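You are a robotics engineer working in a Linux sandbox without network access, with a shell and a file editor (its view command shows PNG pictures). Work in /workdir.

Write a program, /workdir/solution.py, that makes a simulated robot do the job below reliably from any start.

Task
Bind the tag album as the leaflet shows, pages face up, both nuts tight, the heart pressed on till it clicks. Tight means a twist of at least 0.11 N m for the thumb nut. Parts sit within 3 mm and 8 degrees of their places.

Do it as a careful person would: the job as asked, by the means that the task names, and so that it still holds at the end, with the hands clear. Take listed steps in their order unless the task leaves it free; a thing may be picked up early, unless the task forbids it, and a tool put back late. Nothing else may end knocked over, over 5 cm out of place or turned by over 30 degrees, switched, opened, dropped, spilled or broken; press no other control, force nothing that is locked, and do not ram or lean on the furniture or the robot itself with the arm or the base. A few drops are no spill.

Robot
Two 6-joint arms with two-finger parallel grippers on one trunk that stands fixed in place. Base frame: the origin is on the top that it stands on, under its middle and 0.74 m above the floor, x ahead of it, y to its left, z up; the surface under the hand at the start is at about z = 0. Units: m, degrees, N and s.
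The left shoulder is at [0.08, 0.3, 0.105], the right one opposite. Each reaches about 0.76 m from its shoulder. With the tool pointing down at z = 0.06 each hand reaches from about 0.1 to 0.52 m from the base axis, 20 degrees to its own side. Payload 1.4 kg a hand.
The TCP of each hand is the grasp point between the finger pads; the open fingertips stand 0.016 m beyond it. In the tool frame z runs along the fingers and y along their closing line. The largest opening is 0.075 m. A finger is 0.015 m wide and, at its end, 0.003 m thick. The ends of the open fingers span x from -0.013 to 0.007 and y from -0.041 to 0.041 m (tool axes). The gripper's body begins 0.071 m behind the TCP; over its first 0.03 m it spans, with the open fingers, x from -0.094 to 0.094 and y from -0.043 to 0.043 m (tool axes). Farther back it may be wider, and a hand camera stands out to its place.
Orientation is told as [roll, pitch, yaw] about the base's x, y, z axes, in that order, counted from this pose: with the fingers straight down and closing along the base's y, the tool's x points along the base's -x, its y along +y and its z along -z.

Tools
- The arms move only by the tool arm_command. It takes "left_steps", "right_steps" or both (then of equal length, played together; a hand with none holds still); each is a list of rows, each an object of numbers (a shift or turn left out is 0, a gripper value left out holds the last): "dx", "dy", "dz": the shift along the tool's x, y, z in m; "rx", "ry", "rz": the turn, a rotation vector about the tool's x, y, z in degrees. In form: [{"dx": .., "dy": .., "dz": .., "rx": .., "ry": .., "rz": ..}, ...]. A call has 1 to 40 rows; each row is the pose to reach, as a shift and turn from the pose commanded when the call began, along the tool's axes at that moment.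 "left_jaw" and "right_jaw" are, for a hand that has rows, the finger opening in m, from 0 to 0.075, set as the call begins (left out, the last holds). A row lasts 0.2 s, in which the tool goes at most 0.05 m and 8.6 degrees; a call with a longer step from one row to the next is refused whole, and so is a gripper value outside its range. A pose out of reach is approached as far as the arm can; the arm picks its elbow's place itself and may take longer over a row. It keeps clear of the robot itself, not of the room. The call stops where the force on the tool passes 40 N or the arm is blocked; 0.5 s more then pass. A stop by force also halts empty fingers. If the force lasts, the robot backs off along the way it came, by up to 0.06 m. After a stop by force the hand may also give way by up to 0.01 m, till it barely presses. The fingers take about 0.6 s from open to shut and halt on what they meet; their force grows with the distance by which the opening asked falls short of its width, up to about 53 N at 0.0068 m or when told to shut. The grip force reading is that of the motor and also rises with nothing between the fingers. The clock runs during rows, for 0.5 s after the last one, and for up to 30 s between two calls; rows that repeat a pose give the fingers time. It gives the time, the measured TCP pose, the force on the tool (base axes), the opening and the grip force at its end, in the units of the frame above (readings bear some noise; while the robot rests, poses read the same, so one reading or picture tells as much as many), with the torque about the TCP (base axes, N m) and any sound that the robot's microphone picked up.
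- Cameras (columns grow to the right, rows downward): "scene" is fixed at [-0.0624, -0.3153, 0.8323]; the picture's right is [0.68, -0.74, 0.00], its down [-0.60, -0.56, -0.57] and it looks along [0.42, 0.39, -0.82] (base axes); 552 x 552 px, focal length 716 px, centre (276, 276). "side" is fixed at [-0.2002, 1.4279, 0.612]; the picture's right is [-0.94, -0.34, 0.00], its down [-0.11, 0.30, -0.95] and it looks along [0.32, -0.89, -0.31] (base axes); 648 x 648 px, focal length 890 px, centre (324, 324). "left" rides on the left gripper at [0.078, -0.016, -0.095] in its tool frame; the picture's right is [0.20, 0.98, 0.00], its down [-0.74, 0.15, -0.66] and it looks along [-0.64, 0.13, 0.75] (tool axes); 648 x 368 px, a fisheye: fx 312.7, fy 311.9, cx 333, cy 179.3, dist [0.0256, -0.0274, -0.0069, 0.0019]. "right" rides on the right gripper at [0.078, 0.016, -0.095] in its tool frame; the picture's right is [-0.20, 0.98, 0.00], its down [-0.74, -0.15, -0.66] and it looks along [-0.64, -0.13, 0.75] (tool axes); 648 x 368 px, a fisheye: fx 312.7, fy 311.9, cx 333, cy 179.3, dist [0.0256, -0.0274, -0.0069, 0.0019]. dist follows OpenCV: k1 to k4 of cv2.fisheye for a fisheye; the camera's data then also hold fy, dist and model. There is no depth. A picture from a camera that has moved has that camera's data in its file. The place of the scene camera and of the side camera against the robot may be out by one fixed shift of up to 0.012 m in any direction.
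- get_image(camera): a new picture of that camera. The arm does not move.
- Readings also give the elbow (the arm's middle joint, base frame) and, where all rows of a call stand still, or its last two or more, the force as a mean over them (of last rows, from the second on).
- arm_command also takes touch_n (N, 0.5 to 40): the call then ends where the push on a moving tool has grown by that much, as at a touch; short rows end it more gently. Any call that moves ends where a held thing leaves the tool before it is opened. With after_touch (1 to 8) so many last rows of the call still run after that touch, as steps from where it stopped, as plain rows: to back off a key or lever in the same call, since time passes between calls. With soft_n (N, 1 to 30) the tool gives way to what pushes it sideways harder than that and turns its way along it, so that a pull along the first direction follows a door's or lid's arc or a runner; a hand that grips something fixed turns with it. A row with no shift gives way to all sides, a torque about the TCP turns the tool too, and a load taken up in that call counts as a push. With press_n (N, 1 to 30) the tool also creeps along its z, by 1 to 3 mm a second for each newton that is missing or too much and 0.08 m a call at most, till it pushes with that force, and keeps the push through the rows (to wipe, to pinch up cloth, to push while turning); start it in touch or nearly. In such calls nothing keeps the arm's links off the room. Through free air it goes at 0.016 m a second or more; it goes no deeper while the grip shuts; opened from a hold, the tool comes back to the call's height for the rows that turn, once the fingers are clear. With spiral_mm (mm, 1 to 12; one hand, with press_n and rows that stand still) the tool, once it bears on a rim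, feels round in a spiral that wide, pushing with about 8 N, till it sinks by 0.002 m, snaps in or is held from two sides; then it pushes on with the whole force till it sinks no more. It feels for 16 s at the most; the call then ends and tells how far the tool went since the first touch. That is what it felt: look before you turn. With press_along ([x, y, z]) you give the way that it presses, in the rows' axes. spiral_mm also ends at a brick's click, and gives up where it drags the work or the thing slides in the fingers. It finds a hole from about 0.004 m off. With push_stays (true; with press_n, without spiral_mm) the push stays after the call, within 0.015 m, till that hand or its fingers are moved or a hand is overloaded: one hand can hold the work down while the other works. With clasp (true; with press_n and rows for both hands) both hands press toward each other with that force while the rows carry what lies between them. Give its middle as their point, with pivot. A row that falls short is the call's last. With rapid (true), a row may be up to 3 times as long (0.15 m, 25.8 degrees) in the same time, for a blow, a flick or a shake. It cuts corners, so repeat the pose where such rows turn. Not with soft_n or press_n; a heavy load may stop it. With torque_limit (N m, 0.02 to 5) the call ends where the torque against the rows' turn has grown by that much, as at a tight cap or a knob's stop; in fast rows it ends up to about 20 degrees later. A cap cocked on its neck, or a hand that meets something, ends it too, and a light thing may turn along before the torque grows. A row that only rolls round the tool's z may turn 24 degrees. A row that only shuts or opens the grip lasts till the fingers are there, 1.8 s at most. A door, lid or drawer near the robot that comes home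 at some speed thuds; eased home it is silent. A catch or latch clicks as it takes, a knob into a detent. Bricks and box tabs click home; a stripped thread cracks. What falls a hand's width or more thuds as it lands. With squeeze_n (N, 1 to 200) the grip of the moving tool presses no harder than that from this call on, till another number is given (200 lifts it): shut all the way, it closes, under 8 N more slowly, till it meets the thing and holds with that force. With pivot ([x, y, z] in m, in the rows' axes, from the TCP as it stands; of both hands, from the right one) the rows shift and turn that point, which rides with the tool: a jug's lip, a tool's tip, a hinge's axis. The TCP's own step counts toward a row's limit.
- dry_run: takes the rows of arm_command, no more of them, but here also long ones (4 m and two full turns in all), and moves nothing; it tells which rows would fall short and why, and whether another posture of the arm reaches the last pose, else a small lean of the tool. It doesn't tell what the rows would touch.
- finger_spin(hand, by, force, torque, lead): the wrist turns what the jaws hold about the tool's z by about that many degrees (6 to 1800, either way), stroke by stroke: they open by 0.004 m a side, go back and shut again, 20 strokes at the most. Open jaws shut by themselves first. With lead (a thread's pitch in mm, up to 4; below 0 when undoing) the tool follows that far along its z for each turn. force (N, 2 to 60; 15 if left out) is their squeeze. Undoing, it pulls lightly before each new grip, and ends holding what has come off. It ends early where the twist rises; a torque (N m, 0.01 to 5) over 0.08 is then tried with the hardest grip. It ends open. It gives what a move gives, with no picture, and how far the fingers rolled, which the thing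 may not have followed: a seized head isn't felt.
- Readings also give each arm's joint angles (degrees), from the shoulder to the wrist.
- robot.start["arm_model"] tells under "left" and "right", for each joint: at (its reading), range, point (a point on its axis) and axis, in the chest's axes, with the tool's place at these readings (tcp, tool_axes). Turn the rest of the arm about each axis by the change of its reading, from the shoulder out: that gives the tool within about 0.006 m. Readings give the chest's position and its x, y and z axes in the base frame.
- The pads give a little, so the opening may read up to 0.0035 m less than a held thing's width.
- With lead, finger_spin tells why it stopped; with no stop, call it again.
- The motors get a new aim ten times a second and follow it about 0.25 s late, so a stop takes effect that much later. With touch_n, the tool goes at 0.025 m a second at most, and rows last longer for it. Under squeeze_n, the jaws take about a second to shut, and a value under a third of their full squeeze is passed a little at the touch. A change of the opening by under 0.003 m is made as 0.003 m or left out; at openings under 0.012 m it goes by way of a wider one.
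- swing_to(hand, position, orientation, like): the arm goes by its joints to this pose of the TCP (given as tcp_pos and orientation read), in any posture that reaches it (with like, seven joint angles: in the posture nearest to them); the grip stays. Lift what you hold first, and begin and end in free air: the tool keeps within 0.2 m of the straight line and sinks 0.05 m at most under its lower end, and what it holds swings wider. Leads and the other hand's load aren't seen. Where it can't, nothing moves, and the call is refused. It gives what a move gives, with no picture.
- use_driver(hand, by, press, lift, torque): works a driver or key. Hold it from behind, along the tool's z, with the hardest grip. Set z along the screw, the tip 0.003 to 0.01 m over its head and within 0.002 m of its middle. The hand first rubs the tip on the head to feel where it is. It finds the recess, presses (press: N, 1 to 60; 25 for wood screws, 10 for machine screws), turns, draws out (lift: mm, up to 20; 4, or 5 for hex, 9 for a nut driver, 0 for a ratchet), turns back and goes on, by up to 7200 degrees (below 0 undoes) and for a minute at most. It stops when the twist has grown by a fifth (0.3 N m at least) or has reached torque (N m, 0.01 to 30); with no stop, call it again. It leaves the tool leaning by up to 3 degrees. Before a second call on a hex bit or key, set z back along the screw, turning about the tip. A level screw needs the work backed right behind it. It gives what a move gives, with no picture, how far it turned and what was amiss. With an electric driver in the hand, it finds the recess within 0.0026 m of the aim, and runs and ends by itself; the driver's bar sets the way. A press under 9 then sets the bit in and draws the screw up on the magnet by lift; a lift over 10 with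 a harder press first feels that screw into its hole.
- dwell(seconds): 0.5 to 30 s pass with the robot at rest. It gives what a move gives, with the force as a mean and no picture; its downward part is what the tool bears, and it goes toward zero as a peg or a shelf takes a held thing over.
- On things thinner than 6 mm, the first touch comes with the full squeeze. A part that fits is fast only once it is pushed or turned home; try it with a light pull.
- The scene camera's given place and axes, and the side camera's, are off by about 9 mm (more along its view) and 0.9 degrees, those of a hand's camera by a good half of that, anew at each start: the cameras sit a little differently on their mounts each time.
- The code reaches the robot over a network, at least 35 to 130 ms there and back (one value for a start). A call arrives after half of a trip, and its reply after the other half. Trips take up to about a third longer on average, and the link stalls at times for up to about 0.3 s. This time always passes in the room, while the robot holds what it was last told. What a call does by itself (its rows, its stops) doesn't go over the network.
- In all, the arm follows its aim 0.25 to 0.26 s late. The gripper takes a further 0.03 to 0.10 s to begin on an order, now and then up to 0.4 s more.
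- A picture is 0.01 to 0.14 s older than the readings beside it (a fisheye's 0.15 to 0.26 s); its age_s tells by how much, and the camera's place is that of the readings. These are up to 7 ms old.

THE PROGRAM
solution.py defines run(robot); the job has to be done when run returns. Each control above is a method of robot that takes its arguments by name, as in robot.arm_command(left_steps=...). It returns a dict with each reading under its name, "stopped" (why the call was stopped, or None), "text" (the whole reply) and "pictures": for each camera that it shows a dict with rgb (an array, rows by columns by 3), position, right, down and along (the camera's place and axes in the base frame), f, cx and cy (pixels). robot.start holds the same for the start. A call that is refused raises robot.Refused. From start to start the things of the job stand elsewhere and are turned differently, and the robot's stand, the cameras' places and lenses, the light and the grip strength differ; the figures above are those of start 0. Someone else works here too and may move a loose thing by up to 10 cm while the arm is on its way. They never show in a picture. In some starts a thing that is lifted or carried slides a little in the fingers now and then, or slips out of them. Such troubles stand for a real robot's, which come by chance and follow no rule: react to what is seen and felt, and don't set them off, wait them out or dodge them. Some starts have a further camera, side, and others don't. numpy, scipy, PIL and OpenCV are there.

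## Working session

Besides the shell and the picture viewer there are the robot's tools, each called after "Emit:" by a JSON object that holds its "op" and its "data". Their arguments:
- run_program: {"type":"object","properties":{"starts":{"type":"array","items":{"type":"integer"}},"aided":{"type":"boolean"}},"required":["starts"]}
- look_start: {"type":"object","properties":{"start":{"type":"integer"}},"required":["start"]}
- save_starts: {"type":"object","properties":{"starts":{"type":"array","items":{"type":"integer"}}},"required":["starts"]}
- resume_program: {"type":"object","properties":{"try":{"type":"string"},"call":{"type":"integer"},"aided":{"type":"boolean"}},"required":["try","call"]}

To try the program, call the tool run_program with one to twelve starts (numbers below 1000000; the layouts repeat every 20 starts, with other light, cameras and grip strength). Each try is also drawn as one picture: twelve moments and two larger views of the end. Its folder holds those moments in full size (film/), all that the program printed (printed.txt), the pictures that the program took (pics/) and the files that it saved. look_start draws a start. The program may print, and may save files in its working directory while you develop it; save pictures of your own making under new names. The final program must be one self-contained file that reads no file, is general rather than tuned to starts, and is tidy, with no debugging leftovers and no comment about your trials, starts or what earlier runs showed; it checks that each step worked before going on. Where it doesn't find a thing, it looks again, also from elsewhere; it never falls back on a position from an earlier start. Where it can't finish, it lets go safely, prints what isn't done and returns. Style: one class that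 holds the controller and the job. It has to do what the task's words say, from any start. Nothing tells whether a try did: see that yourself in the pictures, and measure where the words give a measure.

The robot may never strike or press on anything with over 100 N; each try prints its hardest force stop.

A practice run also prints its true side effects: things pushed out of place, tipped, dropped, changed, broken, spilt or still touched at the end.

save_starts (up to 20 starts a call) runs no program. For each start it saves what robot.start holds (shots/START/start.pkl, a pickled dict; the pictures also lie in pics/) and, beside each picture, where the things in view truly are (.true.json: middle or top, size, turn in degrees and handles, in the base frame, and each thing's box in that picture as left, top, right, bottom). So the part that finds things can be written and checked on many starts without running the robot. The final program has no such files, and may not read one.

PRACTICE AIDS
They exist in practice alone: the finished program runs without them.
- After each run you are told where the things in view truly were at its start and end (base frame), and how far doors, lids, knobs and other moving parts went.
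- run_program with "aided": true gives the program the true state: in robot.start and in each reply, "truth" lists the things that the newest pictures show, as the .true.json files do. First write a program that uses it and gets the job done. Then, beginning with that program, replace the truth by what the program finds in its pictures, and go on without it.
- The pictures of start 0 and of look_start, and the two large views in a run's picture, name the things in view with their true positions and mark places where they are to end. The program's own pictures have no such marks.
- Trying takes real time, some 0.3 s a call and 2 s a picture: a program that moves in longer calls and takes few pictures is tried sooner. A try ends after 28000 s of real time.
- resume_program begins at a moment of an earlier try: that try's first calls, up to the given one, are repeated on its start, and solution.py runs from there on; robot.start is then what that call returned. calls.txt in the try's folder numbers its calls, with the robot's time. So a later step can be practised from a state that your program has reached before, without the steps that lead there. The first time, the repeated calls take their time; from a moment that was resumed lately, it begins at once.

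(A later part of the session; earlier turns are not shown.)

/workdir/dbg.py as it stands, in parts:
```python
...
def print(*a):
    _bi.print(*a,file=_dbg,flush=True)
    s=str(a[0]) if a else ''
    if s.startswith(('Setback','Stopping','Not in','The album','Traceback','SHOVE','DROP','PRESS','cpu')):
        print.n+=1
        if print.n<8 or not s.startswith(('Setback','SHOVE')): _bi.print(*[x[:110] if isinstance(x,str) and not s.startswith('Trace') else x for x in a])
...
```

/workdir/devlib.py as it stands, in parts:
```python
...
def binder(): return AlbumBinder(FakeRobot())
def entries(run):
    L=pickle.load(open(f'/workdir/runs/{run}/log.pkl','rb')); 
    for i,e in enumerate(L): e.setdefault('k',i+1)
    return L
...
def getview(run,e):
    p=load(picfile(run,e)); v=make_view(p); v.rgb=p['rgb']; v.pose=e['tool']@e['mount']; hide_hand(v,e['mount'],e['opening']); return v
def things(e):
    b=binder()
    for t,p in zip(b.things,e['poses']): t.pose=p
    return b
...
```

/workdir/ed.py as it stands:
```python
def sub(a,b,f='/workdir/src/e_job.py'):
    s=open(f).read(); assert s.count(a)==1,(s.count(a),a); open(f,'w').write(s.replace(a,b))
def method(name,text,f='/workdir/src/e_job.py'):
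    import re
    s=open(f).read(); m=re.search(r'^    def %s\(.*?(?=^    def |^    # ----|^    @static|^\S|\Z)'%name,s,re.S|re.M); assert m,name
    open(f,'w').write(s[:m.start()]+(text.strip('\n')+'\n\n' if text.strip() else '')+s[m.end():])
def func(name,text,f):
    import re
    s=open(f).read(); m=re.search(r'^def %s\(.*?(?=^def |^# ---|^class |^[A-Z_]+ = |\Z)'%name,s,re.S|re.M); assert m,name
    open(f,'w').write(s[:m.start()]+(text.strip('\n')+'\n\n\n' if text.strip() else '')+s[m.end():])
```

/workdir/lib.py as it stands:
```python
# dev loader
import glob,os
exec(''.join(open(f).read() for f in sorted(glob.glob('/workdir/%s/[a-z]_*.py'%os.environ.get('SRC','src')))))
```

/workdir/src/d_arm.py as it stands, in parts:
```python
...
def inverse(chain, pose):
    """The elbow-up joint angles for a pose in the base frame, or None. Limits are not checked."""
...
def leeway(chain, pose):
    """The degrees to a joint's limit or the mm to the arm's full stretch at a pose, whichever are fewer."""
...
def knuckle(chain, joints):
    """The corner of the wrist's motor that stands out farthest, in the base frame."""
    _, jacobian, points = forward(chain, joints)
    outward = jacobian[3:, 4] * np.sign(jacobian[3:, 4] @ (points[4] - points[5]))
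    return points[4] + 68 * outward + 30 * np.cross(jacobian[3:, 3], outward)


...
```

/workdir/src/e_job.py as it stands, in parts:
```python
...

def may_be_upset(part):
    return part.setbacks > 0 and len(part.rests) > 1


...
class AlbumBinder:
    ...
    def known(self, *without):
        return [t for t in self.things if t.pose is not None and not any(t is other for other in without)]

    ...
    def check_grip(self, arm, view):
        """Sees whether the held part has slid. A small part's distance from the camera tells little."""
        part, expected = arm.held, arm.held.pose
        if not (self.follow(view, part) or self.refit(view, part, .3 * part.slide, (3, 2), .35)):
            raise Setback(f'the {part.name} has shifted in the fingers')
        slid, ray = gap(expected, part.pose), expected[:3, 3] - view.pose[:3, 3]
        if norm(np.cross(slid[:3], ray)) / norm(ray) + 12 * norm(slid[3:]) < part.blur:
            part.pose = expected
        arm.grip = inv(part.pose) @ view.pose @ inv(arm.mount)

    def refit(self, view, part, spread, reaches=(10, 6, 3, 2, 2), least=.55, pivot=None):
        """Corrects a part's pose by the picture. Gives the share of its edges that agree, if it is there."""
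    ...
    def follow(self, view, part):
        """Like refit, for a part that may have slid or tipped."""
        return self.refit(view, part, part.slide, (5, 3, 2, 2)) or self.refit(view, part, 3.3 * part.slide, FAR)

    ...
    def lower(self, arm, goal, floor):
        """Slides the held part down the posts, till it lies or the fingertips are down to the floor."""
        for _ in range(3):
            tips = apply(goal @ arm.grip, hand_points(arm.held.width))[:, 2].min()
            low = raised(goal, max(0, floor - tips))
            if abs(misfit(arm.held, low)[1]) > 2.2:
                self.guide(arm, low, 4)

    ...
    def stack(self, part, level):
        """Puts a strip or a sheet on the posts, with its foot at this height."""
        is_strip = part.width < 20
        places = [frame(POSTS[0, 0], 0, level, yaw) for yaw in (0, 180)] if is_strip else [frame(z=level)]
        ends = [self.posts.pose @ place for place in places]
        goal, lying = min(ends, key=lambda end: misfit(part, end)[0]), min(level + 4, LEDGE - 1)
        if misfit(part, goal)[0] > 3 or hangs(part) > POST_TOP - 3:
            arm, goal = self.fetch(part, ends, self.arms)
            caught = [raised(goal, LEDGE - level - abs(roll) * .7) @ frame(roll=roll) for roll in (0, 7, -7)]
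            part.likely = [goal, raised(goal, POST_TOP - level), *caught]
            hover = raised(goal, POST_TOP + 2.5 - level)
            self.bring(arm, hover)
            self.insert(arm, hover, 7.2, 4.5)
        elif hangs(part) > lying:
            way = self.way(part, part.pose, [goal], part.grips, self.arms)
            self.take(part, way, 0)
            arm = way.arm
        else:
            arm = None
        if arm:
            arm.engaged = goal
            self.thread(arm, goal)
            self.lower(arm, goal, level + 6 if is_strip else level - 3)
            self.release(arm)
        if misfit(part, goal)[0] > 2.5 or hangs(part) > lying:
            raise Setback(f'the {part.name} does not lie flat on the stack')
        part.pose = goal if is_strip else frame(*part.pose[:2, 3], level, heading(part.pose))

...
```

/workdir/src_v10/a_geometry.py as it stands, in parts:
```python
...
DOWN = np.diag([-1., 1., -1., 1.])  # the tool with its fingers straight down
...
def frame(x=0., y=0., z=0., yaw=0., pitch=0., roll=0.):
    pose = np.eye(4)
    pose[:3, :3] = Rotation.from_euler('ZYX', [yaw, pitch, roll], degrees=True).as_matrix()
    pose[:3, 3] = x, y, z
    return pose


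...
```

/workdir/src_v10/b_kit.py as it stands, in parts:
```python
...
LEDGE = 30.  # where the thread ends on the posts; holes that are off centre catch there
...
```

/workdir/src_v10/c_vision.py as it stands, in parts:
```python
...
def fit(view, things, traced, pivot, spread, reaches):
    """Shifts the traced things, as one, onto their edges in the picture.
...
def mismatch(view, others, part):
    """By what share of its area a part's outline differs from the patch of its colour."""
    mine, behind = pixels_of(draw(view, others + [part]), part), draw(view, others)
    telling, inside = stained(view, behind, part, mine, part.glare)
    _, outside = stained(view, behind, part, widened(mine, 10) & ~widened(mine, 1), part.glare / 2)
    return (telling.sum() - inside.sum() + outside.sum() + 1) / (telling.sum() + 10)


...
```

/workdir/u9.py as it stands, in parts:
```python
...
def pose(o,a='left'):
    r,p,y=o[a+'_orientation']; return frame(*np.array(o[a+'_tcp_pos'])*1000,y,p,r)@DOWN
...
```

View /workdir/v/a.png

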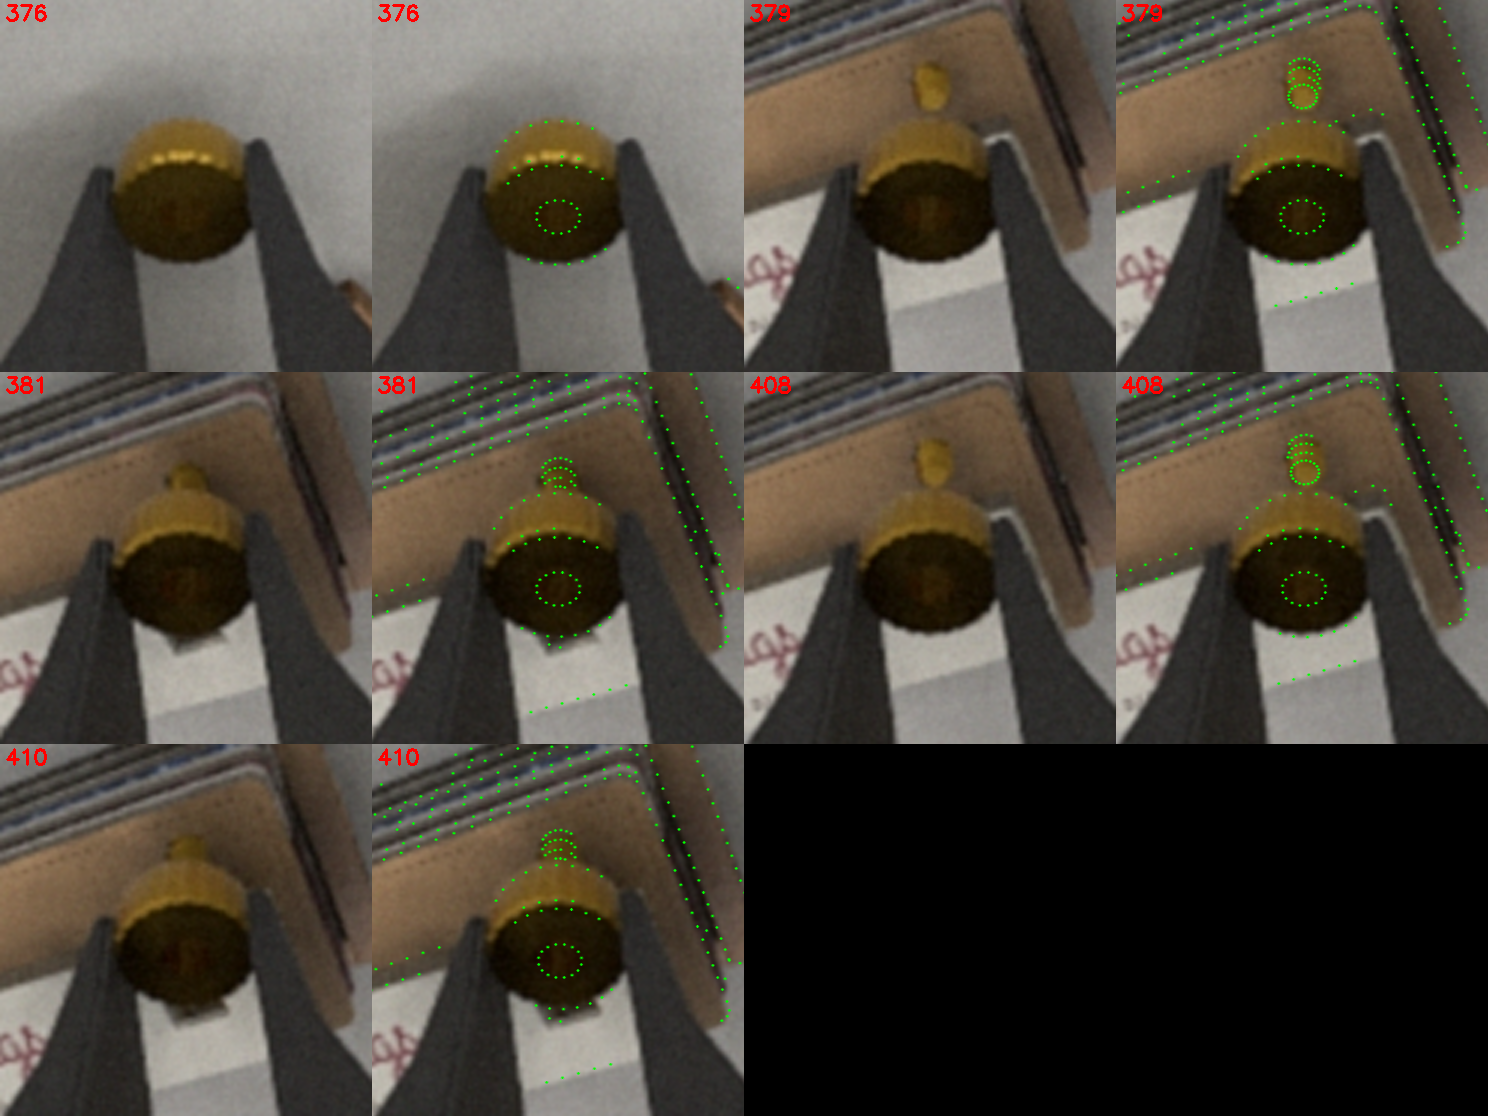

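```bash
cd /workdir; cat > z8.py <<'P'
from devlib import *
import sys
from multiprocessing import Pool
def one(run):
    out=[]; L=entries(run)
    for e in L:
        h=e['held']
        if h in (13,14,15) and e['poses'][h] is not None:
            try: v=getview(run,e)
            except Exception: continue
            b=things(e); t=b.things[h]; r=[]
            for spread,reaches in ((t.slide,(5,3,2,2)),(.3*t.slide,(3,2))):
                sh,(a,),(vis,)=fit(v,b.known(),[t],t.pose,spread,reaches); r+=[a,vis]
            out.append((run,e['n'],h,e['ok'],*np.round(r,1),round(mismatch(v,b.known(t),t),2),t.pose[:3,3].round()))
    return out
if __name__=='__main__':
    runs=[r[5:] for p in sys.argv[1:] for r in sorted(glob.glob(f'runs/{p}*'))]
    with Pool(2) as p: R=sum(p.map(one,runs),[])
    R.sort(key=lambda r:r[6]/max(r[7],14)); print(len(R))
    for r in R[:22]: print(*r)
    print(np.percentile([r[8] for r in R],[50,90,99,100]))
P
export OMP_NUM_THREADS=1 OPENBLAS_NUM_THREADS=1; python z8.py 059 051; SRC=src_v9 python - <<'P'
from devlib import *
for e in entries('059_start63'):
    if e['n'] in (381,410):
        v=getview('059_start63',e); b=things(e); t=b.things[14]; print(fit(v,b.known(),[t],t.pose,.3*t.slide,(3,2))[1:])
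P
```

```text
403
059_start63 381 14 False 4.2 9.9 1.2 5.7 0.09 [-16. -40.  47.]
059_start63 410 14 False 4.2 10.8 2.8 7.9 0.12 [-17. -40.  46.]
059_start60 670 15 True 4.7 4.7 5.3 5.5 0.03 [76. 82. 35.]
051_start67 530 14 True 8.5 10.6 5.3 7.4 0.12 [-16. -41.  45.]
051_start66 440 14 True 9.9 12.3 5.4 7.2 0.1 [-16. -40.  46.]
051_start57 289 13 True 6.6 9.8 5.5 8.5 0.09 [-16.  40.  46.]
051_start67 526 14 True 8.1 10.2 5.5 8.6 0.09 [-17. -40.  46.]
059_start56 298 13 True 10.2 12.0 5.7 7.5 0.14 [-16.  40.  47.]
059_start56 296 13 True 10.6 12.5 5.9 7.9 0.09 [-16.  40.  56.]
059_start73 295 13 True 11.0 13.4 5.9 8.3 0.38 [-16.  40.  38.]
059_start74 279 13 True 8.5 10.4 6.0 7.9 0.1 [-16.  40.  46.]
059_start58 453 14 True 8.3 10.4 6.1 8.2 0.12 [-17. -41.  55.]
051_start55 640 14 True 8.4 10.4 6.1 7.9 0.08 [-17. -40.  56.]
059_start74 277 13 True 8.5 10.4 6.3 8.3 0.08 [-17.  40.  56.]
051_start55 482 13 True 9.1 10.9 6.4 8.1 0.08 [-16.  40.  56.]
051_start64 338 13 True 8.2 10.2 6.4 8.6 0.09 [-16.  40.  56.]
059_start60 273 13 True 7.7 9.9 6.5 8.5 0.14 [-16.  41.  45.]
059_start63 408 14 True 9.4 11.8 6.5 8.8 0.11 [-16. -40.  56.]
051_start66 438 14 True 11.7 13.6 6.5 8.3 0.08 [-15. -40.  55.]
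051_start67 524 14 True 8.2 10.5 6.5 9.9 0.09 [-16. -40.  56.]
059_start63 249 13 True 8.5 10.1 6.6 8.4 0.15 [-16.  41.  46.]
051_start57 287 13 True 7.8 9.9 6.6 8.8 0.09 [-16.  40.  57.]
[0.08 0.26 0.47 0.67]
(array([1.2]), array([5.7]))
(array([2.8]), array([7.86]))
```

```bash
cd /workdir; cat > e19.py <<'P'
from ed import *
sub('''        """Sees whether the held part has slid. A small part's distance from the camera tells little."""
        part, expected = arm.held, arm.held.pose
        if not (self.follow(view, part) or self.refit(view, part, .3 * part.slide, (3, 2), .35)):
''','''        """Sees whether the held part has slid. Of a small part the edges may be faint, and its distance tells little."""
        part, expected = arm.held, arm.held.pose
        if not (self.follow(view, part) or self.refit(view, part, .3 * part.slide, (3, 2), .35)
                or is_small(part) and mismatch(view, self.known(part), part) < .25):
''')
sub('''def may_be_upset(part):
    return part.setbacks > 0 and len(part.rests) > 1
''','''def is_small(part):
    return len(part.rests) > 1


def may_be_upset(part):
    return part.setbacks > 0 and is_small(part)
''')
sub("self.lower(arm, goal, level + 6 if is_strip else level - 3)","self.lower(arm, goal, min(level + 6, LEDGE - 1.5) if is_strip else level - 3)")
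sub('''"""Sees whether the held part has slid. Of a small part the edges may be faint, and its distance tells little."""''','''"""Sees whether the held part has slid. A small part's edges may be faint, and its distance tells little."""''')
P
python e19.py; awk 'length>120{print FILENAME": "FNR}' src/*.py; python - <<'P'
from devlib import *
b=binder()
for a in b.arms:
    for y in (300,320,370,390): print(a.name,y,round(leeway(a.chain,frame(275,y*a.side,165,(y-300)*a.side/6,-12)@DOWN),1),knuckle(a.chain,inverse(a.chain,frame(275,y*a.side,165,(y-300)*a.side/6,-12)@DOWN)).round())
    for x,y,yaw in ((300, 250, -70), (260, 130, -40), (380, 280, -50)): print(leeway(a.chain,frame(x, y * a.side, 150, yaw * a.side, -6) @ DOWN))
P
grep -h "not where it was seen" -B3 runs/059_start{56,68,73}/debug.txt | cut -c1-120; grep -h -A2 "not where it was seen" runs/059_start{56,68,73}/debug.txt | cut -c1-120
```

```text
left 300 13.0 [395. 300. 330.]
left 320 13.1 [394. 331. 330.]
left 370 13.5 [389. 406. 330.]
left 390 13.7 [386. 435. 330.]
9.625593206865812
12.150946664527954
8.759799717794891
right 300 13.0 [ 395. -300.  330.]
right 320 13.1 [ 394. -331.  330.]
right 370 13.5 [ 389. -406.  330.]
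right 390 13.7 [ 386. -435.  330.]
9.634377168166324
12.156027916060175
8.767761300074408
  search 404 thumb nut (array([140.14, -61.61,   0.  ]), 0, 0, 'rest', 0)
TAKE 415 thumb nut left 36 [-0.   2.9 20.8] [-90. -12.   0.] ()
  search 417 thumb nut (array([ 85.54, -46.69,   0.  ]), 0, 0, 'rest', 0)
Setback: the thumb nut is not where it was seen [417].
--
  search 243 thumb nut (array([ 111.5 , -100.05,    0.  ]), 0, 0, 'rest', 0)
TAKE 254 thumb nut right 36 [ 0. -0. 20.] [-60.   0.   0.] ()
  search 256 thumb nut (array([ 67.28, -68.97,   0.  ]), 0, 0, 'rest', 0)
Setback: the thumb nut is not where it was seen [256].
--
  search 259 thumb nut (array([101.74,  29.3 ,   0.  ]), 0, 0, 'rest', 0)
TAKE 264 thumb nut left 36 [-0. -0. 20.] [-120.    0.    0.] ()
  search 268 thumb nut (array([101.51,  29.84,   0.  ]), 0, 0, 'rest', 0)
Setback: the thumb nut is not where it was seen [268].
Setback: the thumb nut is not where it was seen [417].
TAKE 427 thumb nut left 36 [ 0.  0. 20.] [-150.    0.    0.] ()
  search 434 thumb nut (array([ 85.43, -47.34,   0.  ]), 0, 0, 'rest', 0)
--
Setback: the thumb nut is not where it was seen [256].
TAKE 266 thumb nut left 36 [-0. -0. 20.] [-150.    0.    0.] ()
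  search 277 thumb nut (array([ 67.87, -68.64,   0.  ]), 0, 0, 'rest', 0)
--
Setback: the thumb nut is not where it was seen [268].
TAKE 274 thumb nut left 36 [-0.  0. 20.] [-120.    0.    0.] ()
  search 285 thumb nut (array([101.12,  30.54,   0.  ]), 0, 0, 'rest', 0)
```

```bash
cd /workdir && ls && cat mk.sh && wc -l src/*.py && awk 'length>120' src/*.py | head
```

```text
__pycache__
al.py
ba.py
ba2.py
ba3.py
cal.pkl
dbg.py
devlib.py
e1.py
e10.py
e11.py
e12.py
e13.py
e14.py
e15.py
e16.py
e17.py
e18.py
e19.py
e2.py
e3.py
e4.py
e5.py
e6.py
e7.py
e8.py
e9.py
e_.py
ed.py
ev_n2.pkl
ev_n3.pkl
ev_new.pkl
ev_v8.pkl
evd.py
evs.py
ex1.py
ex10.py
ex11.py
ex12.py
ex13.py
ex14.py
ex15.py
ex16.py
ex17.py
ex18.py
ex19.py
ex2.py
ex20.py
ex21.py
ex22.py
ex3.py
ex4.py
ex5.py
ex6.py
ex7.py
ex8.py
ex9.py
feat.pkl
fing.pkl
fing2.pkl
g.json
kin.py
lf.py
lib.py
lw.py
mk.sh
mkset.py
mont.py
mv.py
nutlog.py
nuts.pkl
ov.py
pics
q.py
raw.py
res.npy
rp.py
rs.py
rs2.py
runs
sb.py
sb2.py
set.pkl
set_old.pkl
sh.py
shots
show.py
show2.py
slides.py
solution.py
src
src_v1
src_v10
src_v2
src_v3
src_v4
src_v5
src_v6
src_v7
src_v8
src_v9
st.sh
st2.sh
start0
t1.py
t10.py
t11.py
t12.py
t2.py
t3.py
t4.py
t5.py
t6.py
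t7.py
t8.py
t9.py
tk.py
ts.py
u1.py
u10.py
u11.py
u12.py
u2.py
u3.py
u4.py
u5.py
u6.py
u7.py
u8.py
u9.py
v
v1.py
v2.py
v3.py
v4.py
v5.py
v6.py
vis0.py
w1.py
w10.py
w11.py
w12.py
w13.py
w14.py
w15.py
w16.py
w2.py
w3.py
w4.py
w4o.py
w5.py
w6.py
w7.py
w8.py
w9.py
x1.py
x10.py
x11.py
x12.py
x13.py
x14.py
x15.py
x16.py
x17.py
x18.py
x19.py
x2.py
x3.py
x4.py
x5.py
x6.py
x7.py
x8.py
x9.py
y1.py
y2.py
y3.py
y4.py
y5.py
y6.py
y7.py
y8.py
z1.py
z2.py
z3.py
z4.py
z5.py
z6.py
z7.py
z8.py
#!/bin/bash
# mk.sh [extra]: builds solution.py
cd /workdir
if [ -z "$1" ]; then cat src/[a-z]_*.py > solution.py; else cat src/[a-z]_*.py dbg.py "$@" > solution.py; fi
python -m py_compile solution.py && wc -l solution.py
   72 src/a_geometry.py
  138 src/b_kit.py
  462 src/c_vision.py
   88 src/d_arm.py
 1103 src/e_job.py
    4 src/f_run.py
 1867 total
```

```bash
cd /workdir && cat src/d_arm.py
```

```text
# ---------------------------------------------------------------- kinematics

JOINTS = [0, 1, 3, 4, 5, 6]  # the third of the seven readings is no joint
STRAIGHT = np.radians(14)  # the elbow's reading when the arm is stretched out

# How far the truth may lie from the readings: by offsets of the joints, of the
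# tool and of the shoulder, and by the sag of four joints for each N m.
ERROR_SIGMA = np.r_[np.radians([2] * 6), sigma(4, 4, 1.2, 1.2), sigma(12, 8, 1.2, 2), [.01] * 4]


def make_chain(model, chest):
    axes = np.array(model['axis'])[JOINTS] @ chest[:3, :3].T
    tool = np.eye(4)
    tool[:3, :3] = Rotation.from_matrix(np.transpose(model['tool_axes'])).as_matrix()
    tool[:3, 3] = np.array(model['tcp']) * 1000
    return Record(axes=axes / norm(axes, axis=1)[:, None], tool=chest @ tool,
                  points=apply(chest, np.array(model['point'])[JOINTS] * 1000),
                  at=np.radians(model['at'])[JOINTS], limits=np.radians(model['range'])[JOINTS])


def forward(chain, joints):
    """The tool's pose in the base frame, how each joint moves it, and where the joints are."""
    pose, axes, points = np.eye(4), [], []
    for axis, point, angle in zip(chain.axes, chain.points, joints - chain.at):
        axes.append(pose[:3, :3] @ axis)
        points.append(apply(pose, point))
        turn = twist(np.r_[0, 0, 0, axis * angle])
        turn[:3, 3] = point - turn[:3, :3] @ point
        pose = pose @ turn
    pose = pose @ chain.tool
    return pose, np.c_[np.cross(axes, pose[:3, 3] - points), axes].T, np.array(points)


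def inverse(chain, pose):
    """The elbow-up joint angles for a pose in the base frame, or None. Limits are not checked."""
    joints = chain.at.copy()
    outward = pose[:3, 3] - chain.points[0]
    joints[0] = np.arctan2(outward[1], outward[0]) * chain.axes[0, 2]
    joints[5] += heading(pose @ inv(forward(chain, joints)[0])) * np.pi / 180 * np.sign(chain.axes[5, 2])
    for _ in range(25):
        reached, jacobian, _ = forward(chain, joints)
        miss = gap(reached, pose)
        if norm(miss[:3]) < .05 and norm(miss[3:]) < 1e-3:
            return (joints + np.pi) % (2 * np.pi) - np.pi
        change = np.linalg.lstsq(jacobian, miss, rcond=None)[0]
        joints += change / max(1, abs(change).max() / .4)
        if joints[2] < STRAIGHT:
            break
    return None


def leeway(chain, pose):
    """The degrees to a joint's limit or the mm to the arm's full stretch at a pose, whichever are fewer."""
    joints = inverse(chain, pose)
    if joints is None:
        return -180
    shoulder, elbow, wrist = forward(chain, joints)[2][1:4]
    slack = norm(elbow - shoulder) + norm(wrist - elbow) - norm(wrist - shoulder)
    return min(slack, *np.degrees(np.minimum(joints - chain.limits[:, 0], chain.limits[:, 1] - joints)))


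def knuckle(chain, joints):
    """The corner of the wrist's motor that stands out farthest, in the base frame."""
    _, jacobian, points = forward(chain, joints)
    outward = jacobian[3:, 4] * np.sign(jacobian[3:, 4] @ (points[4] - points[5]))
    return points[4] + 68 * outward + 30 * np.cross(jacobian[3:, 3], outward)


def eased(chain, pose):
    """The pose, leaning outward as far as reach demands."""
    outward = (pose[:3, 3] - chain.points[0]) * [1, 1, 0]
    axis = np.cross(outward, [0, 0, 1]) / norm(outward)
    leanings = (nudge(pose, np.r_[0, 0, 0, axis * np.radians(lean)]) for lean in range(0, 40, 2))
    return next((leaning for leaning in leanings if leeway(chain, leaning) > 2), pose)


def error_terms(chain, joints):
    """How each source of error listed in ERROR_SIGMA nudges the true tool from where it is read."""
    pose, jacobian, points = forward(chain, joints)
    masses = [((points[1] + points[2]) / 2, 1.2, 1), ((points[2] + points[3]) / 2, 1., 2),
              (points[4], .4, 3), (apply(pose, [0, 0, -120]), .9, 5)]
    loads = [sum(np.cross(place - points[k], [0, 0, -.00981 * mass]) @ jacobian[3:, k]
                 for place, mass, link in masses if link >= k) for k in range(1, 5)]
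    shoulder = np.eye(6)
    shoulder[:3, 3:] = np.cross(np.eye(3), pose[:3, 3] - points[0]).T
    return np.c_[jacobian, np.kron(np.eye(2), pose[:3, :3]), shoulder, jacobian[:, 1:5] * loads]
```

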